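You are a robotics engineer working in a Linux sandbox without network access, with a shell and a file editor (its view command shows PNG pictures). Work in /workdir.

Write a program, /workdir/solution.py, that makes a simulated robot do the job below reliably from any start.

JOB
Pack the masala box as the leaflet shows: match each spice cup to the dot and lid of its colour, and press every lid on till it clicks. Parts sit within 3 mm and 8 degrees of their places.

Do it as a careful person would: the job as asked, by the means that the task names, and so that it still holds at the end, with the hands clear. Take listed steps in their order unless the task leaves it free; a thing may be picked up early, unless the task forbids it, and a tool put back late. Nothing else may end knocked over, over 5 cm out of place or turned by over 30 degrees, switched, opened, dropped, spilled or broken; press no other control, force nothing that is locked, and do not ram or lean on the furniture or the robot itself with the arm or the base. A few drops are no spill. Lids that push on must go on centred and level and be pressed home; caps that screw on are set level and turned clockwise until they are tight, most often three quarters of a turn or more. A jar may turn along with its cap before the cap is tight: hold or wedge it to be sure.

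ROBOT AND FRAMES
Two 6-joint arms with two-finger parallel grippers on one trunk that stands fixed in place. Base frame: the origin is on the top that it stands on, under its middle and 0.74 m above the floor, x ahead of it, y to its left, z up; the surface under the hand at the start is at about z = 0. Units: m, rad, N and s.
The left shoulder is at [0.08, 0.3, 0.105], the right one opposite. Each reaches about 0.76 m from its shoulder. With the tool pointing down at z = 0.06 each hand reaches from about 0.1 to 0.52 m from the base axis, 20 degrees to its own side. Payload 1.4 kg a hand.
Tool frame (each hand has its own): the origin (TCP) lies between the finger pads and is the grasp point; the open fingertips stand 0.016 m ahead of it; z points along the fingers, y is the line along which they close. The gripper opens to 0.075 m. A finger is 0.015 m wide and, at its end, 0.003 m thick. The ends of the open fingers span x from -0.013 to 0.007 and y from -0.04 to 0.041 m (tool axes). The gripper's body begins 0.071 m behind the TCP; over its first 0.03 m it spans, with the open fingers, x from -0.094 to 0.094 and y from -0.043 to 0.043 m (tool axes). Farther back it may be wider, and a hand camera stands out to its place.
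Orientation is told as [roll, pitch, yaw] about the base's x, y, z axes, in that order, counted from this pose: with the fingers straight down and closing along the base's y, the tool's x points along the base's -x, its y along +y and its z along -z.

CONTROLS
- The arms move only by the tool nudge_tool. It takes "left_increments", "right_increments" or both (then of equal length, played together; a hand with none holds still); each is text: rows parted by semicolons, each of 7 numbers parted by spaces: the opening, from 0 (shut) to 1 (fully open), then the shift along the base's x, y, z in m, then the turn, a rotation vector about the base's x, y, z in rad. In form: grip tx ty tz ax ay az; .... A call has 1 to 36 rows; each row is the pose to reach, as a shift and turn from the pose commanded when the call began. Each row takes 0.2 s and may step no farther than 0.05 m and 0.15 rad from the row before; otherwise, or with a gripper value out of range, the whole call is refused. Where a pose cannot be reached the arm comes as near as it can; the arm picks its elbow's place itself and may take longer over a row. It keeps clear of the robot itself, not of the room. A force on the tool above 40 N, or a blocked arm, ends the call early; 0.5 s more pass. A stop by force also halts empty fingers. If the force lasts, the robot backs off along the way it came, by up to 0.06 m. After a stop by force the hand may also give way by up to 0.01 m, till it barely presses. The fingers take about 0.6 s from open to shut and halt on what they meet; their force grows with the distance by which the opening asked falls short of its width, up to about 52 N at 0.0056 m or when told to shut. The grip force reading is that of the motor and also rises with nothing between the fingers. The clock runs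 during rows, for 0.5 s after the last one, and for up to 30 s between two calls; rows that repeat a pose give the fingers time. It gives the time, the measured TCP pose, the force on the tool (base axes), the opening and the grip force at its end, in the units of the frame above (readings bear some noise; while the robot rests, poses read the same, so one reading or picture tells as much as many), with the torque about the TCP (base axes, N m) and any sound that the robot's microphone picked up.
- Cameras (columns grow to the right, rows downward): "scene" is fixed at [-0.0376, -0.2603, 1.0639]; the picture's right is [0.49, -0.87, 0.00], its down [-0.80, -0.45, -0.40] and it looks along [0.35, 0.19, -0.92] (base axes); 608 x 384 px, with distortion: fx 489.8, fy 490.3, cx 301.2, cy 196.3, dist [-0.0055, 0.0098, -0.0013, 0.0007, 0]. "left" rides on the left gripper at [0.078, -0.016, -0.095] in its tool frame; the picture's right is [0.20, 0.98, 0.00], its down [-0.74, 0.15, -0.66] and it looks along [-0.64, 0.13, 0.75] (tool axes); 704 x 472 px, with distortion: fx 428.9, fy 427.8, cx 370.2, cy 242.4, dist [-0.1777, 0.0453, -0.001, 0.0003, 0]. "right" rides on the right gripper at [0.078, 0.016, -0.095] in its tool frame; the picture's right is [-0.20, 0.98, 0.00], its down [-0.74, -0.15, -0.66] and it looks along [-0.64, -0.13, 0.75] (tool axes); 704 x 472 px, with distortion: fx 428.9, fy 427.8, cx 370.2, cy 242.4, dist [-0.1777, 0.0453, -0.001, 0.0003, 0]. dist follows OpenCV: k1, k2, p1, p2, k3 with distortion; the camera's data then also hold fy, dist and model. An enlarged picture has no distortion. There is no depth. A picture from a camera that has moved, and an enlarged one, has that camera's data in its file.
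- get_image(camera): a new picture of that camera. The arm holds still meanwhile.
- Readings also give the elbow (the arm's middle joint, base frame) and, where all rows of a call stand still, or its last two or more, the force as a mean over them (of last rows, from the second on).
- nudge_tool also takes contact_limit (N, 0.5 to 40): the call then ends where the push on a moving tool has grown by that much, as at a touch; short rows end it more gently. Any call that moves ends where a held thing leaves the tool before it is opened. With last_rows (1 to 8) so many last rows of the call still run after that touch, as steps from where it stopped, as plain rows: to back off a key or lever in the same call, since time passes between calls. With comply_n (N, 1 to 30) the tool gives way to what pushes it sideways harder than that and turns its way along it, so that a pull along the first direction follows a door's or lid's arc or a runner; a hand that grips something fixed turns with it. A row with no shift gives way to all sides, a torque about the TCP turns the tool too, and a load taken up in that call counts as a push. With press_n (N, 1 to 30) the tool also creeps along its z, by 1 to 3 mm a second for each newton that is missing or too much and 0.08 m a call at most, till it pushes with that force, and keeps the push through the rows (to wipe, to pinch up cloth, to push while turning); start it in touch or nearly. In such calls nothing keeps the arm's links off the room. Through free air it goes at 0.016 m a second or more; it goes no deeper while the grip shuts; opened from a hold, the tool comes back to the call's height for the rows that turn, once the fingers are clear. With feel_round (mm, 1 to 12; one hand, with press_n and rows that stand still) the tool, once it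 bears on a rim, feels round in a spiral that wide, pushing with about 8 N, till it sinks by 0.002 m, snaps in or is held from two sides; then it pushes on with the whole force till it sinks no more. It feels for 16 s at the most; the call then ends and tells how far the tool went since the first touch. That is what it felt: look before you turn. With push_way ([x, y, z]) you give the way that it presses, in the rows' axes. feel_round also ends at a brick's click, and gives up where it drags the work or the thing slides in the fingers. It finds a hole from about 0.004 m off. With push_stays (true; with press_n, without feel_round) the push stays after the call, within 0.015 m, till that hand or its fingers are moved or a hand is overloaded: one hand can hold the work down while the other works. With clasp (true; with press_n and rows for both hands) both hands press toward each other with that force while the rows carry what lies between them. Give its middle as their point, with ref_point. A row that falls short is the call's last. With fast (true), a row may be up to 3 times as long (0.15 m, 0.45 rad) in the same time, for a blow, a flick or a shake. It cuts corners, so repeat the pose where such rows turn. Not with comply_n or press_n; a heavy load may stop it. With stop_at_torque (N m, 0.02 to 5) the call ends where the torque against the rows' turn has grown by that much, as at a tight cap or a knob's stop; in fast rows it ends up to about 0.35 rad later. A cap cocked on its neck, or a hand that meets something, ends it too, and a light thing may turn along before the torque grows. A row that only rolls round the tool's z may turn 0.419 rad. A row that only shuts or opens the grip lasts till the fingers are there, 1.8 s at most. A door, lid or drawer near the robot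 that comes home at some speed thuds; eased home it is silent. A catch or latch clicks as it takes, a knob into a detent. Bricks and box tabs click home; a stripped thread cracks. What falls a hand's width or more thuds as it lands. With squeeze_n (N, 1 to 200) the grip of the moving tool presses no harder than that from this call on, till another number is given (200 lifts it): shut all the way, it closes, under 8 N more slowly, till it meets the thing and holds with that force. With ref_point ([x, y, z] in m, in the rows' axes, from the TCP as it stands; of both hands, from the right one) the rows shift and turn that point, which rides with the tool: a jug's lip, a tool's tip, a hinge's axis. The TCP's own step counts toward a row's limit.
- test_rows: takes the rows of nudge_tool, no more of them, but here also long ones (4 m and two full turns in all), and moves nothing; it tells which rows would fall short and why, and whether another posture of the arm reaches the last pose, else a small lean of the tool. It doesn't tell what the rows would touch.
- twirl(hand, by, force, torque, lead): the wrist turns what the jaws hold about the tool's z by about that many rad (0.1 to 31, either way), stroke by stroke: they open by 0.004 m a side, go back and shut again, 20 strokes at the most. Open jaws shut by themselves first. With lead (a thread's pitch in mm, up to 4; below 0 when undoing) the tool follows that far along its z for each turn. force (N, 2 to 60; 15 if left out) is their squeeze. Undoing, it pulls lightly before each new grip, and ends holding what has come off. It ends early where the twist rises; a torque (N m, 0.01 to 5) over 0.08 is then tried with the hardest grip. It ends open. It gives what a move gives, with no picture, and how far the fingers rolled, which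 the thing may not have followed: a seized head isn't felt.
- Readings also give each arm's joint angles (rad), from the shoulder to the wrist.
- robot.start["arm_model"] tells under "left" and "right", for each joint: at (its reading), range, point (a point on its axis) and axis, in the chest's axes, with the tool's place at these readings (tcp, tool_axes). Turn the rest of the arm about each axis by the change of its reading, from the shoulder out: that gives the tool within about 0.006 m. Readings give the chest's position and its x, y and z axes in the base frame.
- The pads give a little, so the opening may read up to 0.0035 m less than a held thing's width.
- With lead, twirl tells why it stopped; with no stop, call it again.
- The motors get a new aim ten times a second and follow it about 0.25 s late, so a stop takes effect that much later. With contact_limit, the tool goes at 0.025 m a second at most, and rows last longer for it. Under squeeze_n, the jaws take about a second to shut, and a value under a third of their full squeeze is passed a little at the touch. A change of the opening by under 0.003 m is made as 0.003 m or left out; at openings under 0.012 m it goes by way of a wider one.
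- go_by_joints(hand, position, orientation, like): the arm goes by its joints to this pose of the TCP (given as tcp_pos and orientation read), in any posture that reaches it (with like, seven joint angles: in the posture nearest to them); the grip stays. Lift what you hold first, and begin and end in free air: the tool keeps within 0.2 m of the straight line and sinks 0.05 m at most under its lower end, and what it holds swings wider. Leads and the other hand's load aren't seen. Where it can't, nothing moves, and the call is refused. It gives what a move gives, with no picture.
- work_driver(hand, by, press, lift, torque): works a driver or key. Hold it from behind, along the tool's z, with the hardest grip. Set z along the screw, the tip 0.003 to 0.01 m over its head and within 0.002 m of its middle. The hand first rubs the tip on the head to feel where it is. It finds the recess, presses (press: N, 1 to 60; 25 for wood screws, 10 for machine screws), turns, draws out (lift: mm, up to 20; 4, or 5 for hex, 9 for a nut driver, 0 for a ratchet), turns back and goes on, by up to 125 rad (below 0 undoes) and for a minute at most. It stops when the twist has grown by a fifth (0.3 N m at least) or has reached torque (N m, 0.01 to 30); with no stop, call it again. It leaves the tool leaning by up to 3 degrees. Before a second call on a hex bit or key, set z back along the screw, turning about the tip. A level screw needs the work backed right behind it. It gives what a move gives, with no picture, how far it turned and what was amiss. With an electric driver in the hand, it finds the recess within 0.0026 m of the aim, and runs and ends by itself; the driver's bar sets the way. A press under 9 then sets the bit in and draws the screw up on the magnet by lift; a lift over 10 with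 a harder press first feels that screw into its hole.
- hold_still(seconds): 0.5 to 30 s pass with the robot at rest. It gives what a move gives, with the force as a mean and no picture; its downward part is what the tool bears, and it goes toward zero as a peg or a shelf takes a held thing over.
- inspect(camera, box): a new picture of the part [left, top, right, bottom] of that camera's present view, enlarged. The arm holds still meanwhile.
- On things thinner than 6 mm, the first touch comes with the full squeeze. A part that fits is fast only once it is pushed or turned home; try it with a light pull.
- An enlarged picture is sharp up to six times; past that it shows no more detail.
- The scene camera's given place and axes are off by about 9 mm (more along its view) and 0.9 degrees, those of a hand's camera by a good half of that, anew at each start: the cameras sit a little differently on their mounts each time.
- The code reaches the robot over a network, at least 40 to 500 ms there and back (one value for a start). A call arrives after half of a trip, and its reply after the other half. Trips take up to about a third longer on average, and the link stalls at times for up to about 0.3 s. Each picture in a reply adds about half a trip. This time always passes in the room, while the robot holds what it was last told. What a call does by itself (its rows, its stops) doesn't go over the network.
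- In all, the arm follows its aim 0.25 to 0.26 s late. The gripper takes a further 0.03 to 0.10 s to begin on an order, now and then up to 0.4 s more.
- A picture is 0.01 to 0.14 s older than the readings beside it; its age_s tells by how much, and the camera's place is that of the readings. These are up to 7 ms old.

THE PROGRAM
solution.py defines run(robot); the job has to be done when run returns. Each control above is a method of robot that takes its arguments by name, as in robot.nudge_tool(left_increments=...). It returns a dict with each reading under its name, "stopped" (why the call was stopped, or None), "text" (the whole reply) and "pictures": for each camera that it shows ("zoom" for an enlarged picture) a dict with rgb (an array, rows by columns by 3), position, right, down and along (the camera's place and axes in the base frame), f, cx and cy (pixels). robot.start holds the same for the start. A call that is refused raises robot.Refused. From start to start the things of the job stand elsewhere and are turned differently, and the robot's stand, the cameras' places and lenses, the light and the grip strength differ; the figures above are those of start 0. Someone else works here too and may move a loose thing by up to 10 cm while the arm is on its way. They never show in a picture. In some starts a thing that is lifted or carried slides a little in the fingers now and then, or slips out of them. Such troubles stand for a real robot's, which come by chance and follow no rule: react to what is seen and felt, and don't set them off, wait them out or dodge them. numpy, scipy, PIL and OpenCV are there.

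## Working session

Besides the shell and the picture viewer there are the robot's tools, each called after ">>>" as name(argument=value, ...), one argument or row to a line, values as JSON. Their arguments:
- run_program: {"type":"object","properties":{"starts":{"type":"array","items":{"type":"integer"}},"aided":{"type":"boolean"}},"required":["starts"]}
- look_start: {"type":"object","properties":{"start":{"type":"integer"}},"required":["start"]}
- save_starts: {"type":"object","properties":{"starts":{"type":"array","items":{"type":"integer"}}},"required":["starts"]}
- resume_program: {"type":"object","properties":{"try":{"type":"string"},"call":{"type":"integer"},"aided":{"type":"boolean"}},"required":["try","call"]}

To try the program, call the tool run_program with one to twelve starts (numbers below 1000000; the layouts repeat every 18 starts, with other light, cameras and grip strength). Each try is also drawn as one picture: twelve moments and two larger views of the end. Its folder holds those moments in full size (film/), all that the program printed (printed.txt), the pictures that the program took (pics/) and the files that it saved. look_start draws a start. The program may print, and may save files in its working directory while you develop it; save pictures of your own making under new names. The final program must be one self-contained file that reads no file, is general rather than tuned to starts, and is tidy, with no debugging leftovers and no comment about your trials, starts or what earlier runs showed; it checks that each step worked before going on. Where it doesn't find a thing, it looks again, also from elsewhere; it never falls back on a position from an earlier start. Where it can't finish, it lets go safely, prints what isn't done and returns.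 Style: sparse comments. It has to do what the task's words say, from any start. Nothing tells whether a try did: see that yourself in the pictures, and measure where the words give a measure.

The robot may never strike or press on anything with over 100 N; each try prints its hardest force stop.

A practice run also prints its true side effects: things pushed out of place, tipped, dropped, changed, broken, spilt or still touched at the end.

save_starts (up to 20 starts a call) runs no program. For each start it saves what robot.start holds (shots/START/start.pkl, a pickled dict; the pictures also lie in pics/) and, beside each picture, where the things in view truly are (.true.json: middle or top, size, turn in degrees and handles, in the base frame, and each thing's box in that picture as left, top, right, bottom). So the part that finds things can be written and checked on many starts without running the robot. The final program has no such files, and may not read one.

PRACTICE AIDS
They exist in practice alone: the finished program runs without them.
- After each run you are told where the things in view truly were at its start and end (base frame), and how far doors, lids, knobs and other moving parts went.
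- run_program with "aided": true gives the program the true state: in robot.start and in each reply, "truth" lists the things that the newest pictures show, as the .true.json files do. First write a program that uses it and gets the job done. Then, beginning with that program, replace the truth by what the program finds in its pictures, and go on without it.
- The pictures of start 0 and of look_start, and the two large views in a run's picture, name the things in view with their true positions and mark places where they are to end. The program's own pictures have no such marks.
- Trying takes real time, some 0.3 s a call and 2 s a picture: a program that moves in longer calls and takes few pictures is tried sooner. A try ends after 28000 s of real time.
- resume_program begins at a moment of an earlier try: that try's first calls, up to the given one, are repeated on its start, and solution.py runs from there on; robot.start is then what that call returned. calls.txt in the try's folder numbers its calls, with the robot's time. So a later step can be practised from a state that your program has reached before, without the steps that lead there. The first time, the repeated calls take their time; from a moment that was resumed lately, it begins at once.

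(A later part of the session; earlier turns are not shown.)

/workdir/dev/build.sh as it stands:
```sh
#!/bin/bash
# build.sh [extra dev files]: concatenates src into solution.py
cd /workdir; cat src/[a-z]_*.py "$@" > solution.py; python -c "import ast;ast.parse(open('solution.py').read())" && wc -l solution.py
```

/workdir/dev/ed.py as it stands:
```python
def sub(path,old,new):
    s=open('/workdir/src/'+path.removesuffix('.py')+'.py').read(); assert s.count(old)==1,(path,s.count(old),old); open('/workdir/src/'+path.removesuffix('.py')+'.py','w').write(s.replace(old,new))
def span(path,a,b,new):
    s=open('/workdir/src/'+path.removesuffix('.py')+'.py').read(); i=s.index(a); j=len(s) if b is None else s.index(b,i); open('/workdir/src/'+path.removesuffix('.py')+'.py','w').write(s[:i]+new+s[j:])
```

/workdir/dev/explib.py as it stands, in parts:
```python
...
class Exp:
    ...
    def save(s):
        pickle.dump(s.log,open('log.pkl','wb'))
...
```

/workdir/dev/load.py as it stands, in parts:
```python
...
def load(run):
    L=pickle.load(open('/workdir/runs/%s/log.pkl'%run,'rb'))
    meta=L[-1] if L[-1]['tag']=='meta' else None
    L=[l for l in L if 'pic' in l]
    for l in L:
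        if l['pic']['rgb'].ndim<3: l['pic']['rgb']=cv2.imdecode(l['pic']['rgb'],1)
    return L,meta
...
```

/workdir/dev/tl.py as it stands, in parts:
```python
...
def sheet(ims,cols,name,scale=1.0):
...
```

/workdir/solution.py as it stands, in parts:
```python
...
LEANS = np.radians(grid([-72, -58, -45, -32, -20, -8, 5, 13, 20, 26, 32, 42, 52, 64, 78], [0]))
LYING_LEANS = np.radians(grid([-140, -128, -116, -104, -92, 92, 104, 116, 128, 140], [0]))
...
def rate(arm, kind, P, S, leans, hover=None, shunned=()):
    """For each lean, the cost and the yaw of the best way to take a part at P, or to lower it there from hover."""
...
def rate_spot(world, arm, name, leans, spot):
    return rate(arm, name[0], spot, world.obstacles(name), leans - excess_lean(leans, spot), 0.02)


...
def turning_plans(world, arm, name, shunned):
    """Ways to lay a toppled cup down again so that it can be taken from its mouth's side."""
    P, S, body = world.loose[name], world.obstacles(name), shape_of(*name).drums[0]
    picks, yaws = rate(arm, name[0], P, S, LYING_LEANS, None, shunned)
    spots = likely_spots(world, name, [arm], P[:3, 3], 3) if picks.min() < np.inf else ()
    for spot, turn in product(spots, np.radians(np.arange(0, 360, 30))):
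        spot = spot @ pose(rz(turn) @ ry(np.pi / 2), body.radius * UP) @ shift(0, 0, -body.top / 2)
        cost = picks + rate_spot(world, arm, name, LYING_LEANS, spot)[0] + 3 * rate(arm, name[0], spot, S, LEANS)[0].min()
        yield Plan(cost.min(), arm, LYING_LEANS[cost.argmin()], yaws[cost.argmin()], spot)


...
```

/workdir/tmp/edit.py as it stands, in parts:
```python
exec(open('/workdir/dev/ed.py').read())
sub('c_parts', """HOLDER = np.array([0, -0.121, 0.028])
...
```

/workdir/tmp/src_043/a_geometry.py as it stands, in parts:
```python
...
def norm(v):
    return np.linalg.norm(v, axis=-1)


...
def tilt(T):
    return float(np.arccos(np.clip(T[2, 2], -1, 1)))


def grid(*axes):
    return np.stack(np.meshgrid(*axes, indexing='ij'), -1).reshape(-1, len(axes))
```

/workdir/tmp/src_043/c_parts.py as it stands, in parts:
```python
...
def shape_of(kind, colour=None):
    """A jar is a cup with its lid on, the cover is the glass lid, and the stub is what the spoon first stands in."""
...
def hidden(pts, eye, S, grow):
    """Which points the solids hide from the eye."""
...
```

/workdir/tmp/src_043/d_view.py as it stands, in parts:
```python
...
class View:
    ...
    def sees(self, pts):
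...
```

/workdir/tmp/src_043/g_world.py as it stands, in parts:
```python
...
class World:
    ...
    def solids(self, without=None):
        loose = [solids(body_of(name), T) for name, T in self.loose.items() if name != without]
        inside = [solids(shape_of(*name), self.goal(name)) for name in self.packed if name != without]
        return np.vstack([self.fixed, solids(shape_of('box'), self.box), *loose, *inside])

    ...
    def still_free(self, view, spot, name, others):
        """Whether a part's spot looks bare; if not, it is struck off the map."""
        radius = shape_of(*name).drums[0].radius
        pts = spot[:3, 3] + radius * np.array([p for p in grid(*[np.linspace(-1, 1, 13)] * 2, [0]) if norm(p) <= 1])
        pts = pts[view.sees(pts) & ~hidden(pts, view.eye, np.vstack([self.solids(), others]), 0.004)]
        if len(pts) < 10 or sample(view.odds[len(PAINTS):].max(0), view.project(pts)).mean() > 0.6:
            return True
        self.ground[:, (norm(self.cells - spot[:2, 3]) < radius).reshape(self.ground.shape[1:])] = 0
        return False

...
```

View /workdir/tmp/sheet.png

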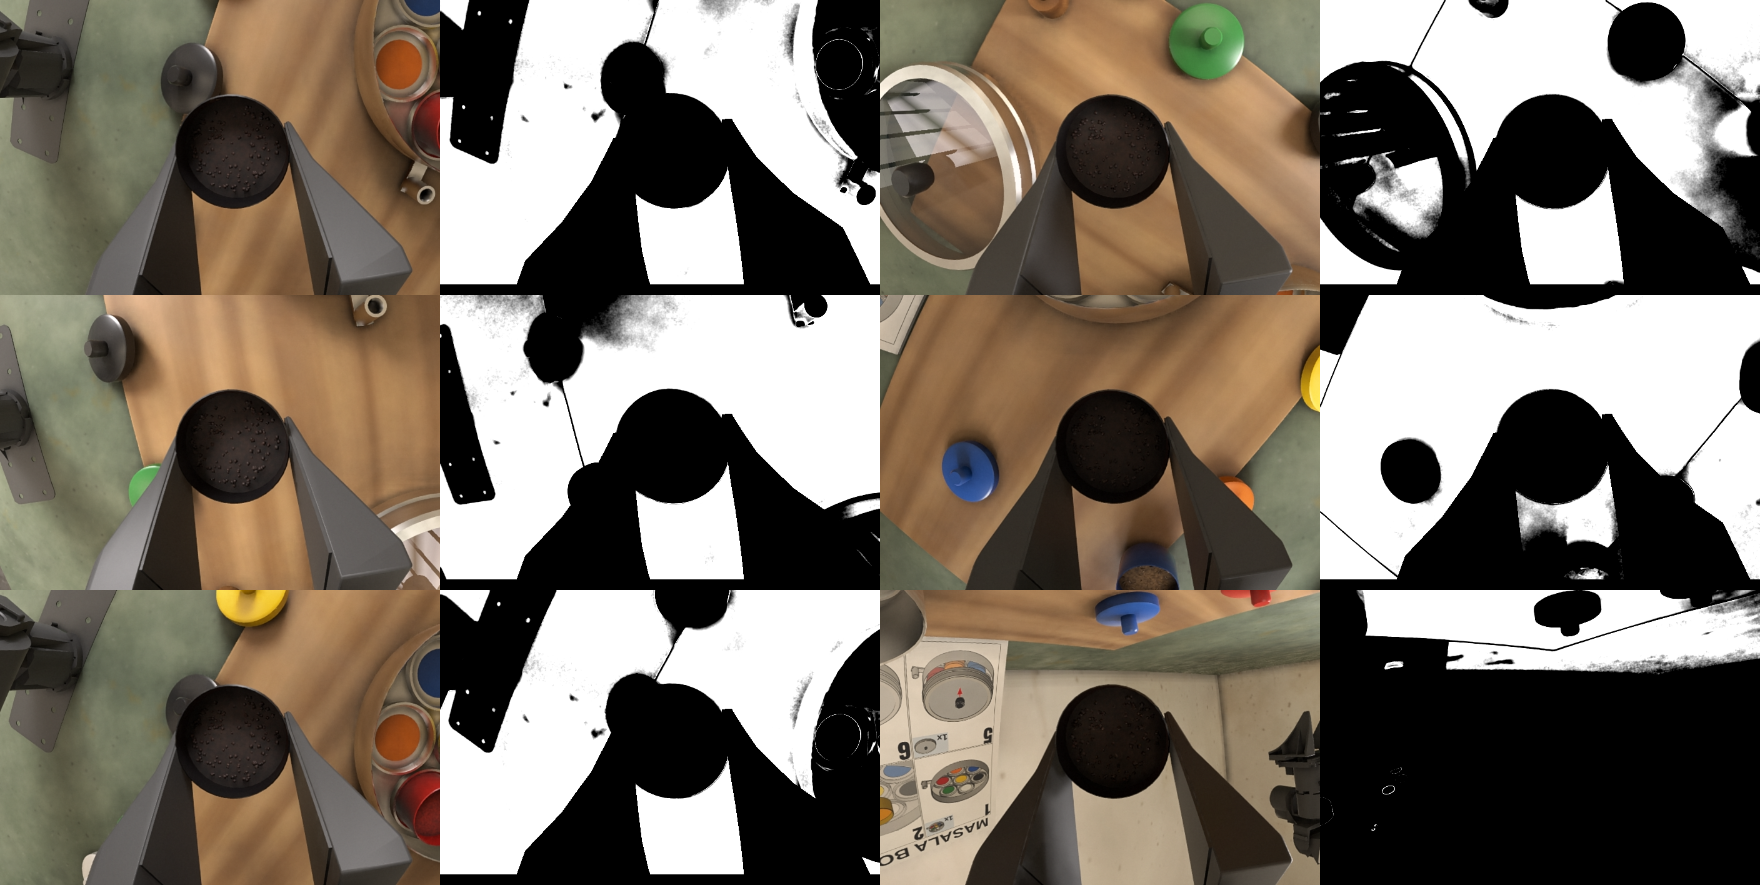

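```bash
cd /workdir && python - <<'E'
exec(open('dev/ed.py').read())
sub('g_world',"""        radius = shape_of(*name).drums[0].radius
        pts = spot[:3, 3] + radius * np.array([p for p in grid(*[np.linspace(-1, 1, 13)] * 2, [0]) if norm(p) <= 1])
        pts = pts[view.sees(pts) & ~hidden(pts, view.eye, np.vstack([self.solids(), others]), 0.004)]
""","""        radius, filled = shape_of(*name).drums[0].radius, np.vstack([self.solids(), others])
        filled[:, 9] = 0
        pts = grid(*[np.linspace(-1, 1, 13)] * 2, [-np.sin(tilt(spot))])
        pts = spot[:3, 3] + radius * pts[norm(pts[:, :2]) <= 1]
        pts = pts[view.sees(pts) & ~hidden(pts, view.eye, filled, 0.004)]
""")
E
awk 'length>120{print FILENAME": "FNR}' src/*.py; dev/build.sh dev/trace.py tmp/resume.py
```

```text
src/i_plan.py: 88
1912 solution.py
```

>>> resume_program(
  try="043_start511",
  call=182,
)

```text
start 511: the program ran to its end; ended at 549 s after 141 calls; force stops 0; side effects: none; picture: runs/046_start511/film.png
truly, at the start (base frame, m): turmeric cup middle [0.495, 0.0, 0.03], turned -90.0 degrees; chilli cup middle [0.356, 0.226, 0.03], turned -2.0 degrees; fennel cup middle [0.52, 0.136, 0.03], turned 75.0 degrees; salt cup middle [0.412, -0.01, 0.03], turned -163.0 degrees; mustard cup middle [0.533, 0.246, 0.025], turned 22.0 degrees; cumin cup middle [0.224, 0.064, 0.03], turned 1.0 degrees; coriander cup middle [0.207, 0.192, 0.026], turned 95.0 degrees; spice cup lid middle [0.207, -0.162, 0.021], turned -47.0 degrees; spice cup lid middle [0.304, 0.124, 0.025], turned 171.0 degrees; spice cup lid middle [0.231, -0.407, 0.025], turned 28.0 degrees; spice cup lid middle [0.215, -0.269, 0.024], turned -64.0 degrees; spice cup lid middle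 [0.411, 0.095, 0.025], turned 22.0 degrees; spice cup lid middle [0.209, -0.021, 0.022], turned 16.0 degrees; masala box lid middle [0.456, -0.546, 0.04], turned 24.0 degrees; masala box middle [0.43, -0.184, 0.032], turned -90.0 degrees; spice parts board middle [0.38, -0.17, 0.017], turned -90.0 degrees
truly, at the end (base frame, m): turmeric cup middle [0.431, -0.17, 0.034], turned -101.0 degrees; chilli cup middle [0.43, -0.233, 0.034], turned -20.0 degrees; fennel cup middle [0.484, -0.201, 0.034], turned -24.0 degrees; salt cup middle [0.485, -0.138, 0.034], turned -161.0 degrees; mustard cup middle [0.431, -0.108, 0.034], turned 74.0 degrees; cumin cup middle [0.376, -0.138, 0.034], turned -68.0 degrees; coriander cup middle [0.375, -0.201, 0.034], turned -29.0 degrees; spice spoon middle [0.271, -0.53, 0.059], turned -90.0 degrees; spice cup lid middle [0.207, -0.162, 0.021], turned -47.0 degrees; spice cup lid middle [0.304, 0.124, 0.025], turned 171.0 degrees; spice cup lid middle [0.231, -0.407, 0.025], turned 28.0 degrees; spice cup lid middle [0.207, -0.496, 0.021], turned -98.0 degrees; spice cup lid middle [0.215, -0.269, 0.024], turned -64.0 degrees; spice cup lid middle [0.411, 0.095, 0.025], turned 22.0 degrees; spice cup lid middle [0.208, -0.021, 0.022], turned 16.0 degrees; masala box lid middle [0.456, -0.546, 0.04], turned 24.0 degrees
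 502.2 #107 MISHAP ('cup', 'orange') the robot is in its own way
 548.7 end cpu 31 pics 37 calls 135 packed 7
```

```bash
cd /workdir && python - <<'E'
exec(open('dev/ed.py').read())
sub('i_plan',"""        cost = picks + rate_spot(world, arm, name, LYING_LEANS, spot)[0] + 3 * rate(arm, name[0], spot, S, LEANS)[0].min()
""","""        onward = rate(arm, name[0], spot, S, LEANS)[0].min()
        cost = picks + rate_spot(world, arm, name, LYING_LEANS, spot)[0] + 3 * onward
""")
E
awk 'length>120{print FILENAME": "FNR}' src/*.py; dev/build.sh && timeout 300 python dev/ev17.py 0 4 "[1,11]" && cp solution.py tmp/final_047.py && diff tmp/final_043.py solution.py
```

```text
1822 solution.py
1 white [0.434 0.003] turn  162 ['l7/-45/1s', 'r1/13/0s']
1 white [0.346 0.045] turn  -33 ['l14/92/1s', 'l6/64/1s', 'r1/13/0s']
1 yellow [ 0.497 -0.054] turn  -61 ['NOPLAN']
1 green [0.502 0.115] turn   90 ['l6/78/1s', 'r1/20/0s']
11 blue [ 0.303 -0.002] turn -127 ['r7/-32/0s', 'r1/13/0s']
11 white [0.412 0.006] turn  161 ['r7/-45/0s', 'r1/13/0s']
11 orange [0.337 0.071] turn  -81 ['l8/78/1s', 'r3/13/0s']
11 green [0.501 0.029] turn    4 ['l13/104/3s', 'l6/64/1s', 'r1/20/0s']
978,980c978,982
<         radius = shape_of(*name).drums[0].radius
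<         pts = spot[:3, 3] + radius * np.array([p for p in grid(*[np.linspace(-1, 1, 13)] * 2, [0]) if norm(p) <= 1])
<         pts = pts[view.sees(pts) & ~hidden(pts, view.eye, np.vstack([self.solids(), others]), 0.004)]
---
>         radius, filled = shape_of(*name).drums[0].radius, np.vstack([self.solids(), others])
>         filled[:, 9] = 0
>         pts = grid(*[np.linspace(-1, 1, 13)] * 2, [-np.sin(tilt(spot))])
>         pts = spot[:3, 3] + radius * pts[norm(pts[:, :2]) <= 1]
>         pts = pts[view.sees(pts) & ~hidden(pts, view.eye, filled, 0.004)]
1203a1206
> LYING_LEANS = np.radians(grid([-140, -128, -116, -104, -92, 92, 104, 116, 128, 140], [0]))
1205c1208
< STANDING = np.radians([-30, 38])
---
> STANDING, LYING = np.radians([-30, 38]), 0.7
1223c1226
<     span = 110 if tilt(P) < 0.7 else 180
---
>     span = 110 if tilt(P) < LYING else 180
1250a1254,1258
> def excess_lean(leans, spot):
>     """A steeply held part is set on its foot leaning by this much, and rights itself."""
>     return (leans - np.clip(leans, *STANDING)) * (tilt(spot) < LYING)
> 
> 
1252,1253c1260
<     """A steeply held part is set down leaning a little, and rights itself."""
<     return rate(arm, name[0], spot, world.obstacles(name), np.clip(leans, *STANDING), 0.02)
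---
>     return rate(arm, name[0], spot, world.obstacles(name), leans - excess_lean(leans, spot), 0.02)
1267a1275,1286
> def turning_plans(world, arm, name, shunned):
>     """Ways to lay a toppled cup down again so that it can be taken from its mouth's side."""
>     P, S, body = world.loose[name], world.obstacles(name), shape_of(*name).drums[0]
>     picks, yaws = rate(arm, name[0], P, S, LYING_LEANS, None, shunned)
>     spots = likely_spots(world, name, [arm], P[:3, 3], 3) if picks.min() < np.inf else ()
>     for spot, turn in product(spots, np.radians(np.arange(0, 360, 30))):
>         spot = spot @ pose(rz(turn) @ ry(np.pi / 2), body.radius * UP) @ shift(0, 0, -body.top / 2)
>         onward = rate(arm, name[0], spot, S, LEANS)[0].min()
>         cost = picks + rate_spot(world, arm, name, LYING_LEANS, spot)[0] + 3 * onward
>         yield Plan(cost.min(), arm, LYING_LEANS[cost.argmin()], yaws[cost.argmin()], spot)
> 
> 
1286a1306,1307
>     if kind == 'cup' and tilt(P) > LYING and all(plan.cost == np.inf for plan in plans):
>         plans += [plan for arm in arms for plan in turning_plans(world, arm, name, shunned)]
1588c1609
<             excess = arm.lean[0] - np.clip(arm.lean[0], *STANDING)
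---
>             excess = excess_lean(arm.lean, goal)[0]
1735c1756
<                         return 'it is nowhere to be seen'
---
>                         return 'it is nowhere to be seen within reach'
```

>>> run_program(
  starts=[524,525,526,527,528,529,530,531,532,533,534,535],
)

```text
start 524: the program ran to its end; ended at 682 s after 465 calls; force stops 0; side effects: none; picture: runs/047_start524/film.png
truly, at the start (base frame, m): turmeric cup middle [0.45, 0.129, 0.03], turned 11.0 degrees; chilli cup middle [0.341, 0.393, 0.026], turned -153.0 degrees; fennel cup middle [0.433, 0.219, 0.03], turned 79.0 degrees; salt cup middle [0.363, 0.138, 0.03], turned 89.0 degrees; mustard cup middle [0.472, 0.302, 0.03], turned -134.0 degrees; cumin cup middle [0.16, 0.241, 0.027], turned 4.0 degrees; spice spoon middle [0.221, -0.38, 0.059], turned -90.0 degrees; spice cup lid middle [0.186, -0.013, 0.025], turned -11.0 degrees; spice cup lid middle [0.157, -0.21, 0.021], turned -143.0 degrees; spice cup lid middle [0.19, -0.312, 0.025], turned -2.0 degrees; spice cup lid middle [0.215, -0.11, 0.025], turned -90.0 degrees; spice cup lid middle [0.187, 0.366, 0.024], turned -42.0 degrees; spice cup lid middle [0.215, 0.068, 0.025], turned -90.0 degrees; masala box lid middle [0.378, -0.3, 0.042], turned -90.0 degrees; masala box middle [0.38, -0.034, 0.032], turned -90.0 degrees; spice parts board middle [0.33, -0.02, 0.017], turned -90.0 degrees
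truly, at the end (base frame, m): turmeric cup middle [0.381, -0.021, 0.034], turned -31.0 degrees; chilli cup middle [0.381, -0.083, 0.034], turned 82.0 degrees; fennel cup middle [0.436, -0.053, 0.034], turned 79.0 degrees; salt cup middle [0.435, 0.01, 0.034], turned 83.0 degrees; mustard cup middle [0.381, 0.043, 0.034], turned 158.0 degrees; cumin cup middle [0.327, 0.012, 0.034], turned -3.0 degrees; coriander cup middle [0.327, -0.051, 0.034], turned 178.0 degrees; spice spoon middle [0.381, -0.142, 0.063], turned -90.0 degrees; spice cup lid middle [0.381, -0.021, 0.058], turned 13.0 degrees; spice cup lid middle [0.381, -0.083, 0.058], turned 132.0 degrees; spice cup lid middle [0.436, -0.053, 0.058], turned 0.0 degrees; spice cup lid middle [0.435, 0.01, 0.058], turned 41.0 degrees; spice cup lid middle [0.381, 0.043, 0.058], turned -61.0 degrees; spice cup lid middle [0.327, 0.012, 0.058], turned -75.0 degrees; spice cup lid middle [0.327, -0.051, 0.058], turned -89.0 degrees; masala box lid middle [0.381, -0.02, 0.073], turned -49.0 degrees

start 525: the program ran to its end; ended at 709 s after 495 calls; force stops 0; side effects: none; picture: runs/047_start525/film.png
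truly, at the start (base frame, m): turmeric cup middle [0.495, 0.15, 0.03], turned -90.0 degrees; chilli cup middle [0.204, 0.387, 0.025], turned 92.0 degrees; fennel cup middle [0.549, 0.316, 0.027], turned -167.0 degrees; salt cup middle [0.4, 0.15, 0.03], turned -90.0 degrees; mustard cup middle [0.285, 0.379, 0.03], turned -77.0 degrees; cumin cup middle [0.408, 0.375, 0.03], turned -87.0 degrees; coriander cup middle [0.4, 0.24, 0.03], turned -90.0 degrees; spice spoon middle [0.271, -0.38, 0.059], turned -90.0 degrees; spice cup lid middle [0.265, -0.02, 0.025], turned -90.0 degrees; spice cup lid middle [0.206, 0.181, 0.021], turned 60.0 degrees; spice cup lid middle [0.244, -0.258, 0.025], turned 78.0 degrees; spice cup lid middle [0.21, -0.39, 0.022], turned -18.0 degrees; spice cup lid middle [0.374, -0.208, 0.025], turned -79.0 degrees; spice cup lid middle [0.305, 0.236, 0.025], turned -95.0 degrees; spice cup lid middle [0.207, 0.089, 0.021], turned -10.0 degrees; masala box lid middle [0.409, -0.399, 0.042], turned 94.0 degrees
truly, at the end (base frame, m): turmeric cup middle [0.432, -0.018, 0.034], turned -115.0 degrees; chilli cup middle [0.432, -0.081, 0.034], turned -90.0 degrees; fennel cup middle [0.487, -0.049, 0.034], turned 85.0 degrees; salt cup middle [0.487, 0.013, 0.034], turned -88.0 degrees; mustard cup middle [0.432, 0.045, 0.034], turned -168.0 degrees; cumin cup middle [0.377, 0.012, 0.034], turned -54.0 degrees; coriander cup middle [0.377, -0.049, 0.034], turned -79.0 degrees; spice spoon middle [0.432, -0.14, 0.063], turned -90.0 degrees; spice cup lid middle [0.432, -0.018, 0.058], turned -108.0 degrees; spice cup lid middle [0.432, -0.081, 0.058], turned 19.0 degrees; spice cup lid middle [0.487, -0.049, 0.058], turned 114.0 degrees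; spice cup lid middle [0.487, 0.013, 0.058], turned 139.0 degrees; spice cup lid middle [0.432, 0.045, 0.058], turned -56.0 degrees; spice cup lid middle [0.377, 0.012, 0.058], turned -122.0 degrees; spice cup lid middle [0.377, -0.049, 0.058], turned -34.0 degrees; masala box lid middle [0.432, -0.018, 0.073], turned 147.0 degrees

start 526: the program ran to its end; ended at 776 s after 520 calls; force stops 0; side effects: none; picture: runs/047_start526/film.png
truly, at the start (base frame, m): turmeric cup middle [0.479, 0.091, 0.03], turned -170.0 degrees; chilli cup middle [0.421, 0.327, 0.03], turned -94.0 degrees; fennel cup middle [0.495, 0.19, 0.03], turned -90.0 degrees; salt cup middle [0.4, 0.1, 0.03], turned -90.0 degrees; mustard cup middle [0.528, 0.259, 0.03], turned 8.0 degrees; cumin cup middle [0.298, 0.157, 0.03], turned 89.0 degrees; coriander cup middle [0.21, 0.106, 0.027], turned 121.0 degrees; spice spoon middle [0.271, -0.43, 0.059], turned -90.0 degrees; spice cup lid middle [0.267, -0.047, 0.025], turned -93.0 degrees; spice cup lid middle [0.401, 0.19, 0.025], turned -44.0 degrees; spice cup lid middle [0.214, -0.241, 0.023], turned -160.0 degrees; spice cup lid middle [0.262, -0.373, 0.025], turned 5.0 degrees; spice cup lid middle [0.265, -0.16, 0.025], turned -90.0 degrees; spice cup lid middle [0.273, 0.336, 0.024], turned -58.0 degrees; spice cup lid middle [0.206, 0.239, 0.021], turned 20.0 degrees; masala box lid middle [0.463, -0.449, 0.04], turned -162.0 degrees
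truly, at the end (base frame, m): turmeric cup middle [0.432, -0.069, 0.034], turned 173.0 degrees; chilli cup middle [0.432, -0.132, 0.034], turned -159.0 degrees; fennel cup middle [0.486, -0.102, 0.034], turned -180.0 degrees; salt cup middle [0.487, -0.039, 0.034], turned -99.0 degrees; mustard cup middle [0.432, -0.006, 0.034], turned -57.0 degrees; coriander cup middle [0.377, -0.102, 0.034], turned 156.0 degrees; spice spoon middle [0.432, -0.19, 0.063], turned -90.0 degrees; spice cup lid middle [0.432, -0.069, 0.058], turned -113.0 degrees; spice cup lid middle [0.432, -0.132, 0.058], turned -111.0 degrees; spice cup lid middle [0.486, -0.102, 0.058], turned -13.0 degrees; spice cup lid middle [0.487, -0.039, 0.058], turned 115.0 degrees; spice cup lid middle [0.432, -0.006, 0.058], turned -35.0 degrees; spice cup lid middle [0.378, -0.038, 0.058], turned -121.0 degrees; spice cup lid middle [0.377, -0.102, 0.058], turned -51.0 degrees; masala box lid middle [0.431, -0.07, 0.073], turned -110.0 degrees

start 527: the program ran to its end; ended at 728 s after 471 calls; force stops 0; side effects: none; picture: runs/047_start527/film.png
truly, at the start (base frame, m): turmeric cup middle [0.495, 0.05, 0.03], turned -90.0 degrees; chilli cup middle [0.433, 0.257, 0.03], turned -50.0 degrees; fennel cup middle [0.204, 0.113, 0.025], turned -141.0 degrees; salt cup middle [0.413, 0.056, 0.03], turned 115.0 degrees; mustard cup middle [0.538, 0.256, 0.03], turned 5.0 degrees; cumin cup middle [0.319, 0.122, 0.03], turned 107.0 degrees; coriander cup middle [0.4, 0.14, 0.03], turned -90.0 degrees; spice spoon middle [0.271, -0.48, 0.059], turned -90.0 degrees; spice cup lid middle [0.265, -0.12, 0.025], turned -90.0 degrees; spice cup lid middle [0.503, 0.16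, 0.025], turned -16.0 degrees; spice cup lid middle [0.265, -0.3, 0.025], turned -90.0 degrees; spice cup lid middle [0.21, -0.521, 0.019], turned 91.0 degrees; spice cup lid middle [0.265, -0.21, 0.025], turned -90.0 degrees; spice cup lid middle [0.247, 0.208, 0.025], turned -89.0 degrees; spice cup lid middle [0.278, -0.011, 0.025], turned 100.0 degrees; masala box lid middle [0.428, -0.4, 0.042], turned -90.0 degrees
truly, at the end (base frame, m): turmeric cup middle [0.431, -0.119, 0.034], turned -104.0 degrees; chilli cup middle [0.431, -0.182, 0.034], turned -116.0 degrees; fennel cup middle [0.485, -0.151, 0.034], turned 159.0 degrees; salt cup middle [0.486, -0.088, 0.034], turned 116.0 degrees; mustard cup middle [0.431, -0.058, 0.034], turned -63.0 degrees; cumin cup middle [0.377, -0.089, 0.034], turned 42.0 degrees; coriander cup middle [0.377, -0.15, 0.034], turned -118.0 degrees; spice spoon middle [0.433, -0.24, 0.063], turned -89.0 degrees; spice cup lid middle [0.431, -0.119, 0.058], turned -108.0 degrees; spice cup lid middle [0.431, -0.182, 0.058], turned -72.0 degrees; spice cup lid middle [0.485, -0.151, 0.058], turned -60.0 degrees; spice cup lid middle [0.486, -0.088, 0.058], turned 172.0 degrees; spice cup lid middle [0.431, -0.058, 0.058], turned -79.0 degrees; spice cup lid middle [0.377, -0.089, 0.058], turned -132.0 degrees; spice cup lid middle [0.377, -0.15, 0.058], turned 70.0 degrees; masala box lid middle [0.431, -0.12, 0.073], turned -48.0 degrees

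start 528: the program ran to its end; ended at 624 s after 422 calls; force stops 0; side effects: none; picture: runs/047_start528/film.png
truly, at the start (base frame, m): turmeric cup middle [0.445, 0.05, 0.03], turned -90.0 degrees; chilli cup middle [0.35, 0.23, 0.03], turned -90.0 degrees; fennel cup middle [0.445, 0.14, 0.03], turned -90.0 degrees; salt cup middle [0.35, 0.05, 0.03], turned -90.0 degrees; mustard cup middle [0.456, 0.275, 0.03], turned -141.0 degrees; cumin cup middle [0.255, 0.05, 0.03], turned -90.0 degrees; coriander cup middle [0.377, 0.157, 0.03], turned 97.0 degrees; spice cup lid middle [0.215, -0.12, 0.025], turned -90.0 degrees; spice cup lid middle [0.217, 0.135, 0.025], turned 106.0 degrees; spice cup lid middle [0.215, -0.3, 0.025], turned -90.0 degrees; spice cup lid middle [0.222, -0.384, 0.025], turned 8.0 degrees; spice cup lid middle [0.217, -0.199, 0.025], turned 77.0 degrees; spice cup lid middle [0.242, 0.272, 0.025], turned 124.0 degrees; spice cup lid middle [0.159, -0.014, 0.022], turned -32.0 degrees; masala box lid middle [0.378, -0.4, 0.042], turned -90.0 degrees; masala box middle [0.38, -0.134, 0.032], turned -90.0 degrees
truly, at the end (base frame, m): turmeric cup middle [0.381, -0.121, 0.034], turned -108.0 degrees; chilli cup middle [0.381, -0.182, 0.034], turned -145.0 degrees; fennel cup middle [0.436, -0.151, 0.034], turned 118.0 degrees; salt cup middle [0.436, -0.089, 0.034], turned -100.0 degrees; mustard cup middle [0.382, -0.058, 0.034], turned 154.0 degrees; cumin cup middle [0.327, -0.089, 0.034], turned -152.0 degrees; coriander cup middle [0.326, -0.15, 0.034], turned 70.0 degrees; spice spoon middle [0.381, -0.241, 0.063], turned -89.0 degrees; spice cup lid middle [0.381, -0.121, 0.058], turned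 -109.0 degrees; spice cup lid middle [0.381, -0.182, 0.058], turned 54.0 degrees; spice cup lid middle [0.436, -0.151, 0.058], turned -41.0 degrees; spice cup lid middle [0.436, -0.089, 0.058], turned 85.0 degrees; spice cup lid middle [0.382, -0.058, 0.058], turned 92.0 degrees; spice cup lid middle [0.327, -0.089, 0.058], turned 54.0 degrees; spice cup lid middle [0.326, -0.15, 0.058], turned -49.0 degrees; masala box lid middle [0.381, -0.12, 0.073], turned -44.0 degrees

start 529: the program ran to its end; ended at 708 s after 467 calls; force stops 0; side effects: none; picture: runs/047_start529/film.png
truly, at the start (base frame, m): turmeric cup middle [0.495, 0.0, 0.03], turned -90.0 degrees; chilli cup middle [0.356, 0.226, 0.03], turned -2.0 degrees; fennel cup middle [0.52, 0.136, 0.03], turned 75.0 degrees; salt cup middle [0.412, -0.01, 0.03], turned -163.0 degrees; mustard cup middle [0.533, 0.246, 0.025], turned 22.0 degrees; cumin cup middle [0.224, 0.064, 0.03], turned 1.0 degrees; coriander cup middle [0.207, 0.192, 0.026], turned 95.0 degrees; spice cup lid middle [0.207, -0.162, 0.021], turned -47.0 degrees; spice cup lid middle [0.304, 0.124, 0.025], turned 171.0 degrees; spice cup lid middle [0.231, -0.407, 0.025], turned 28.0 degrees; spice cup lid middle [0.207, -0.496, 0.021], turned -98.0 degrees; spice cup lid middle [0.215, -0.269, 0.024], turned -64.0 degrees; spice cup lid middle [0.411, 0.095, 0.025], turned 22.0 degrees; spice cup lid middle [0.209, -0.021, 0.022], turned 16.0 degrees; masala box lid middle [0.456, -0.546, 0.04], turned 24.0 degrees; masala box middle [0.43, -0.184, 0.032], turned -90.0 degrees
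truly, at the end (base frame, m): turmeric cup middle [0.432, -0.17, 0.034], turned -105.0 degrees; chilli cup middle [0.432, -0.232, 0.034], turned -20.0 degrees; fennel cup middle [0.487, -0.202, 0.034], turned -24.0 degrees; salt cup middle [0.486, -0.137, 0.034], turned -163.0 degrees; mustard cup middle [0.433, -0.107, 0.034], turned -18.0 degrees; spice spoon middle [0.432, -0.291, 0.063], turned -89.0 degrees; spice cup lid middle [0.432, -0.17, 0.058], turned -50.0 degrees; spice cup lid middle [0.432, -0.232, 0.058], turned 120.0 degrees; spice cup lid middle [0.487, -0.202, 0.058], turned 85.0 degrees; spice cup lid middle [0.486, -0.137, 0.058], turned -13.0 degrees; spice cup lid middle [0.433, -0.107, 0.058], turned -6.0 degrees; spice cup lid middle [0.378, -0.137, 0.058], turned -2.0 degrees; spice cup lid middle [0.377, -0.2, 0.058], turned -30.0 degrees; masala box lid middle [0.431, -0.17, 0.073], turned 77.0 degrees; spice parts board middle [0.38, -0.17, 0.017], turned -90.0 degrees; masala box middle [0.431, -0.184, 0.032], turned -90.0 degrees

start 530: the program ran to its end; ended at 739 s after 417 calls; force stops 0; side effects: none; picture: runs/047_start530/film.png
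truly, at the start (base frame, m): turmeric cup middle [0.495, 0.4, 0.03], turned -90.0 degrees; chilli cup middle [0.4, 0.58, 0.03], turned -90.0 degrees; fennel cup middle [0.495, 0.49, 0.03], turned -90.0 degrees; salt cup middle [0.4, 0.4, 0.03], turned -90.0 degrees; mustard cup middle [0.495, 0.58, 0.03], turned -90.0 degrees; cumin cup middle [0.203, 0.509, 0.025], turned 76.0 degrees; coriander cup middle [0.407, 0.51, 0.03], turned 5.0 degrees; spice spoon middle [0.271, -0.13, 0.059], turned -90.0 degrees; spice cup lid middle [0.249, 0.291, 0.025], turned 49.0 degrees; spice cup lid middle [0.313, 0.478, 0.025], turned -172.0 degrees; spice cup lid middle [0.265, 0.05, 0.025], turned -90.0 degrees; spice cup lid middle [0.228, -0.029, 0.025], turned 1.0 degrees; spice cup lid middle [0.273, 0.151, 0.025], turned 83.0 degrees; spice cup lid middle [0.313, 0.588, 0.025], turned -98.0 degrees; spice cup lid middle [0.207, 0.398, 0.021], turned 80.0 degrees; masala box lid middle [0.448, -0.119, 0.042], turned 6.0 degrees
truly, at the end (base frame, m): turmeric cup middle [0.432, 0.228, 0.034], turned -113.0 degrees; chilli cup middle [0.433, 0.166, 0.034], turned 130.0 degrees; fennel cup middle [0.488, 0.197, 0.034], turned -126.0 degrees; salt cup middle [0.487, 0.26, 0.034], turned -59.0 degrees; mustard cup middle [0.433, 0.291, 0.034], turned 167.0 degrees; cumin cup middle [0.378, 0.26, 0.034], turned 41.0 degrees; spice spoon middle [0.433, 0.108, 0.063], turned -91.0 degrees; spice cup lid middle [0.432, 0.228, 0.058], turned 22.0 degrees; spice cup lid middle [0.433, 0.166, 0.058], turned 131.0 degrees; spice cup lid middle [0.488, 0.197, 0.058], turned -51.0 degrees; spice cup lid middle [0.487, 0.26, 0.058], turned 63.0 degrees; spice cup lid middle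 [0.433, 0.291, 0.058], turned 117.0 degrees; spice cup lid middle [0.378, 0.26, 0.058], turned -152.0 degrees; spice cup lid middle [0.378, 0.197, 0.058], turned 68.0 degrees; masala box lid middle [0.432, 0.229, 0.073], turned 43.0 degrees; ghee pot middle [0.205, -0.625, 0.021], turned -90.0 degrees

start 531: the program ran to its end; ended at 771 s after 500 calls; force stops 0; side effects: none; picture: runs/047_start531/film.png
truly, at the start (base frame, m): turmeric cup middle [0.445, 0.15, 0.03], turned -90.0 degrees; chilli cup middle [0.35, 0.33, 0.03], turned -90.0 degrees; fennel cup middle [0.468, 0.241, 0.03], turned 73.0 degrees; salt cup middle [0.363, 0.202, 0.03], turned 140.0 degrees; mustard cup middle [0.445, 0.33, 0.03], turned -90.0 degrees; cumin cup middle [0.255, 0.15, 0.03], turned -90.0 degrees; coriander cup middle [0.193, 0.358, 0.03], turned -86.0 degrees; spice spoon middle [0.221, -0.38, 0.059], turned -90.0 degrees; spice cup lid middle [0.215, -0.02, 0.025], turned -90.0 degrees; spice cup lid middle [0.225, 0.223, 0.025], turned 1.0 degrees; spice cup lid middle [0.189, -0.21, 0.025], turned -83.0 degrees; spice cup lid middle [0.208, -0.307, 0.025], turned -48.0 degrees; spice cup lid middle [0.232, -0.126, 0.025], turned 5.0 degrees; spice cup lid middle [0.267, 0.327, 0.025], turned 0.0 degrees; spice cup lid middle [0.178, 0.149, 0.025], turned -175.0 degrees; masala box lid middle [0.449, -0.371, 0.039], turned -179.0 degrees
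truly, at the end (base frame, m): turmeric cup middle [0.381, -0.021, 0.034], turned -114.0 degrees; chilli cup middle [0.382, -0.084, 0.034], turned -136.0 degrees; fennel cup middle [0.436, -0.051, 0.034], turned 66.0 degrees; salt cup middle [0.436, 0.011, 0.034], turned -179.0 degrees; mustard cup middle [0.381, 0.042, 0.034], turned -164.0 degrees; cumin cup middle [0.327, 0.012, 0.034], turned -60.0 degrees; coriander cup middle [0.327, -0.051, 0.034], turned -91.0 degrees; spice spoon middle [0.382, -0.143, 0.063], turned -89.0 degrees; spice cup lid middle [0.381, -0.021, 0.058], turned -72.0 degrees; spice cup lid middle [0.382, -0.084, 0.058], turned -52.0 degrees; spice cup lid middle [0.436, -0.051, 0.058], turned -54.0 degrees; spice cup lid middle [0.436, 0.011, 0.058], turned 75.0 degrees; spice cup lid middle [0.381, 0.042, 0.058], turned 33.0 degrees; spice cup lid middle [0.327, 0.012, 0.058], turned -54.0 degrees; spice cup lid middle [0.327, -0.051, 0.058], turned 152.0 degrees; masala box lid middle [0.381, -0.02, 0.073], turned -128.0 degrees

start 532: the program ran to its end; ended at 733 s after 479 calls; force stops 0; side effects: none; picture: runs/047_start532/film.png
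truly, at the start (base frame, m): turmeric cup middle [0.505, 0.017, 0.03], turned 8.0 degrees; chilli cup middle [0.206, 0.113, 0.026], turned -101.0 degrees; fennel cup middle [0.479, 0.122, 0.03], turned 81.0 degrees; salt cup middle [0.4, 0.0, 0.03], turned -90.0 degrees; mustard cup middle [0.514, 0.209, 0.03], turned 149.0 degrees; cumin cup middle [0.236, 0.008, 0.03], turned -42.0 degrees; coriander cup middle [0.377, 0.171, 0.03], turned 35.0 degrees; spice spoon middle [0.271, -0.53, 0.059], turned -90.0 degrees; spice cup lid middle [0.37, 0.073, 0.025], turned 9.0 degrees; spice cup lid middle [0.258, -0.368, 0.025], turned 0.0 degrees; spice cup lid middle [0.276, -0.456, 0.025], turned -46.0 degrees; spice cup lid middle [0.245, 0.243, 0.021], turned 98.0 degrees; spice cup lid middle [0.325, -0.017, 0.025], turned 98.0 degrees; masala box lid middle [0.451, -0.535, 0.041], turned 175.0 degrees; masala box middle [0.43, -0.184, 0.032], turned -90.0 degrees; spice parts board middle [0.38, -0.17, 0.017], turned -90.0 degrees
truly, at the end (base frame, m): turmeric cup middle [0.432, -0.171, 0.034], turned 18.0 degrees; chilli cup middle [0.432, -0.234, 0.034], turned -78.0 degrees; fennel cup middle [0.486, -0.201, 0.034], turned -47.0 degrees; salt cup middle [0.487, -0.14, 0.034], turned -88.0 degrees; mustard cup middle [0.433, -0.107, 0.034], turned 82.0 degrees; cumin cup middle [0.377, -0.14, 0.034], turned -104.0 degrees; coriander cup middle [0.377, -0.201, 0.034], turned 4.0 degrees; spice spoon middle [0.432, -0.292, 0.063], turned -90.0 degrees; spice cup lid middle [0.432, -0.171, 0.058], turned -102.0 degrees; spice cup lid middle [0.432, -0.234, 0.058], turned -30.0 degrees; spice cup lid middle [0.486, -0.201, 0.058], turned 30.0 degrees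; spice cup lid middle [0.487, -0.14, 0.058], turned 2.0 degrees; spice cup lid middle [0.433, -0.107, 0.058], turned -74.0 degrees; spice cup lid middle [0.377, -0.14, 0.058], turned 94.0 degrees; spice cup lid middle [0.377, -0.201, 0.058], turned 70.0 degrees; masala box lid middle [0.431, -0.17, 0.073], turned -131.0 degrees

start 533: the program ran to its end; ended at 679 s after 488 calls; force stops 0; side effects: none; picture: runs/047_start533/film.png
truly, at the start (base frame, m): turmeric cup middle [0.495, 0.0, 0.03], turned -90.0 degrees; chilli cup middle [0.397, 0.227, 0.03], turned 17.0 degrees; fennel cup middle [0.484, 0.094, 0.03], turned -180.0 degrees; salt cup middle [0.4, 0.0, 0.03], turned -90.0 degrees; mustard cup middle [0.521, 0.19, 0.03], turned -159.0 degrees; cumin cup middle [0.305, 0.0, 0.03], turned -90.0 degrees; coriander cup middle [0.403, 0.076, 0.03], turned -97.0 degrees; spice spoon middle [0.271, -0.53, 0.059], turned -90.0 degrees; spice cup lid middle [0.259, -0.13, 0.025], turned 52.0 degrees; spice cup lid middle [0.29, 0.122, 0.025], turned -118.0 degrees; spice cup lid middle [0.32, -0.352, 0.025], turned 178.0 degrees; spice cup lid middle [0.214, -0.482, 0.023], turned -81.0 degrees; spice cup lid middle [0.229, -0.31, 0.025], turned 90.0 degrees; spice cup lid middle [0.224, 0.224, 0.021], turned 48.0 degrees; spice cup lid middle [0.209, -0.017, 0.022], turned 115.0 degrees; masala box lid middle [0.45, -0.548, 0.041], turned -158.0 degrees
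truly, at the end (base frame, m): turmeric cup middle [0.431, -0.169, 0.034], turned -108.0 degrees; chilli cup middle [0.431, -0.232, 0.034], turned -34.0 degrees; fennel cup middle [0.486, -0.201, 0.034], turned 54.0 degrees; salt cup middle [0.486, -0.138, 0.034], turned -90.0 degrees; mustard cup middle [0.432, -0.106, 0.034], turned 136.0 degrees; cumin cup middle [0.378, -0.138, 0.034], turned -145.0 degrees; coriander cup middle [0.378, -0.201, 0.034], turned -115.0 degrees; spice spoon middle [0.431, -0.29, 0.063], turned -90.0 degrees; spice cup lid middle [0.431, -0.169, 0.058], turned 27.0 degrees; spice cup lid middle [0.431, -0.232, 0.058], turned -169.0 degrees; spice cup lid middle [0.486, -0.201, 0.058], turned -158.0 degrees; spice cup lid middle [0.486, -0.138, 0.058], turned -16.0 degrees; spice cup lid middle [0.432, -0.106, 0.058], turned 152.0 degrees; spice cup lid middle [0.378, -0.138, 0.058], turned 67.0 degrees; masala box lid middle [0.431, -0.169, 0.073], turned -107.0 degrees; spice parts board middle [0.38, -0.17, 0.017], turned -90.0 degrees

start 534: the program ran to its end; ended at 660 s after 460 calls; force stops 0; side effects: none; picture: runs/047_start534/film.png
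truly, at the start (base frame, m): turmeric cup middle [0.495, 0.0, 0.03], turned -90.0 degrees; chilli cup middle [0.422, 0.171, 0.03], turned 161.0 degrees; fennel cup middle [0.505, 0.123, 0.03], turned -10.0 degrees; salt cup middle [0.405, -0.013, 0.03], turned -141.0 degrees; mustard cup middle [0.516, 0.246, 0.025], turned 116.0 degrees; cumin cup middle [0.305, 0.0, 0.03], turned -90.0 degrees; coriander cup middle [0.425, 0.094, 0.03], turned 91.0 degrees; spice spoon middle [0.271, -0.53, 0.059], turned -90.0 degrees; spice cup lid middle [0.229, 0.105, 0.025], turned 101.0 degrees; spice cup lid middle [0.265, -0.35, 0.025], turned -90.0 degrees; spice cup lid middle [0.249, -0.435, 0.025], turned 114.0 degrees; spice cup lid middle [0.221, -0.27, 0.025], turned 115.0 degrees; spice cup lid middle [0.289, 0.224, 0.025], turned -167.0 degrees; spice cup lid middle [0.208, -0.098, 0.022], turned -103.0 degrees; masala box lid middle [0.427, -0.531, 0.042], turned 80.0 degrees; masala box middle [0.43, -0.184, 0.032], turned -90.0 degrees
truly, at the end (base frame, m): turmeric cup middle [0.432, -0.171, 0.034], turned -104.0 degrees; chilli cup middle [0.431, -0.234, 0.034], turned 116.0 degrees; fennel cup middle [0.486, -0.203, 0.034], turned -97.0 degrees; salt cup middle [0.486, -0.14, 0.034], turned -138.0 degrees; mustard cup middle [0.432, -0.108, 0.034], turned 75.0 degrees; cumin cup middle [0.377, -0.139, 0.034], turned -145.0 degrees; coriander cup middle [0.377, -0.202, 0.034], turned 71.0 degrees; spice spoon middle [0.432, -0.292, 0.063], turned -90.0 degrees; spice cup lid middle [0.432, -0.171, 0.058], turned -7.0 degrees; spice cup lid middle [0.431, -0.234, 0.058], turned 45.0 degrees; spice cup lid middle [0.486, -0.203, 0.058], turned -52.0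 degrees; spice cup lid middle [0.486, -0.14, 0.058], turned 165.0 degrees; spice cup lid middle [0.432, -0.108, 0.058], turned 165.0 degrees; spice cup lid middle [0.377, -0.139, 0.058], turned 147.0 degrees; masala box lid middle [0.431, -0.17, 0.073], turned 133.0 degrees; spice parts board middle [0.38, -0.17, 0.017], turned -90.0 degrees

start 535: the program ran to its end; ended at 607 s after 441 calls; force stops 0; side effects: none; picture: runs/047_start535/film.png
truly, at the start (base frame, m): turmeric cup middle [0.495, 0.0, 0.03], turned -90.0 degrees; chilli cup middle [0.364, 0.169, 0.03], turned 25.0 degrees; fennel cup middle [0.495, 0.09, 0.03], turned -90.0 degrees; salt cup middle [0.414, -0.02, 0.03], turned -139.0 degrees; mustard cup middle [0.449, 0.177, 0.03], turned -75.0 degrees; cumin cup middle [0.235, 0.016, 0.03], turned 11.0 degrees; coriander cup middle [0.235, 0.145, 0.03], turned 32.0 degrees; spice spoon middle [0.271, -0.53, 0.059], turned -90.0 degrees; spice cup lid middle [0.535, 0.234, 0.02], turned -112.0 degrees; spice cup lid middle [0.265, -0.35, 0.025], turned -90.0 degrees; spice cup lid middle [0.307, -0.43, 0.025], turned 172.0 degrees; spice cup lid middle [0.287, -0.265, 0.025], turned 91.0 degrees; spice cup lid middle [0.236, 0.242, 0.02], turned -100.0 degrees; spice cup lid middle [0.231, -0.077, 0.025], turned -22.0 degrees; masala box lid middle [0.468, -0.523, 0.041], turned -95.0 degrees; masala box middle [0.43, -0.184, 0.032], turned -90.0 degrees
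truly, at the end (base frame, m): turmeric cup middle [0.431, -0.169, 0.034], turned -104.0 degrees; chilli cup middle [0.431, -0.233, 0.034], turned 59.0 degrees; fennel cup middle [0.486, -0.201, 0.034], turned -137.0 degrees; salt cup middle [0.486, -0.138, 0.034], turned -137.0 degrees; mustard cup middle [0.431, -0.107, 0.034], turned -135.0 degrees; cumin cup middle [0.378, -0.139, 0.034], turned -53.0 degrees; coriander cup middle [0.377, -0.201, 0.034], turned 21.0 degrees; spice spoon middle [0.432, -0.291, 0.063], turned -88.0 degrees; spice cup lid middle [0.431, -0.169, 0.058], turned -103.0 degrees; spice cup lid middle [0.431, -0.233, 0.058], turned 163.0 degrees; spice cup lid middle [0.486, -0.201, 0.058], turned -63.0 degrees; spice cup lid middle [0.486, -0.138, 0.058], turned -142.0 degrees; spice cup lid middle [0.431, -0.107, 0.058], turned 109.0 degrees; spice cup lid middle [0.378, -0.139, 0.058], turned -104.0 degrees; spice cup lid middle [0.377, -0.201, 0.058], turned -55.0 degrees; masala box lid middle [0.431, -0.17, 0.073], turned -48.0 degrees
```

```bash
cd /workdir; cmp solution.py runs/047_start535/solution.py && echo same; wc -c runs/047_*/printed.txt | tail -1; grep -h -v -E "^[0-9]+ [0-9.]+ s (nudge_tool|get_image|test_rows)$" runs/047_*/calls.txt | head; cat runs/047_start524/pics/$(ls runs/047_start524/pics | grep json | tail -1) | head -c 600; echo; python - <<'E'
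import glob,json,os,numpy as np
from PIL import Image, ImageDraw
box={524:(.381,-.02),525:(.432,-.018),526:(.431,-.07),527:(.431,-.12),528:(.381,-.12),529:(.431,-.17),530:(.432,.229),531:(.381,-.02),532:(.431,-.17),533:(.431,-.169),534:(.431,-.17),535:(.431,-.169)}
S=Image.new('RGB',(4*440,3*295))
for k,(s,b) in enumerate(box.items()):
    fs=sorted(glob.glob(f'runs/047_start{s}/pics/*.png'))[-8:]
    best=None
    for f in fs:
        j=json.load(open(f[:-4]+'.json')); d=np.array([*b,.06])-j['position']
        c=d@np.array(j['along'])/np.linalg.norm(d)+0.5*np.linalg.norm(d)*(np.linalg.norm(d)<.3)
        if best is None or c>best[0]: best=(c,f)
    m=Image.open(best[1]).convert('RGB').resize((440,295)); ImageDraw.Draw(m).text((4,4),f'{s} '+os.path.basename(best[1]),fill='yellow'); S.paste(m,((k%4)*440,(k//4)*295))
S.save('tmp/sheet.png')
E
```

```text
same
0 total
{"position": [0.2769, -0.1265, 0.2344], "right": [0.2226, 0.9717, 0.0793], "down": [0.6, -0.2006, 0.7744], "along": [0.7684, -0.1248, -0.6276], "f": 428.9, "cx": 370.2, "cy": 242.4, "fy": 427.8, "dist": [-0.1777, 0.0453, -0.001, 0.0003, 0], "model": "radial", "age_s": 0.03}
```

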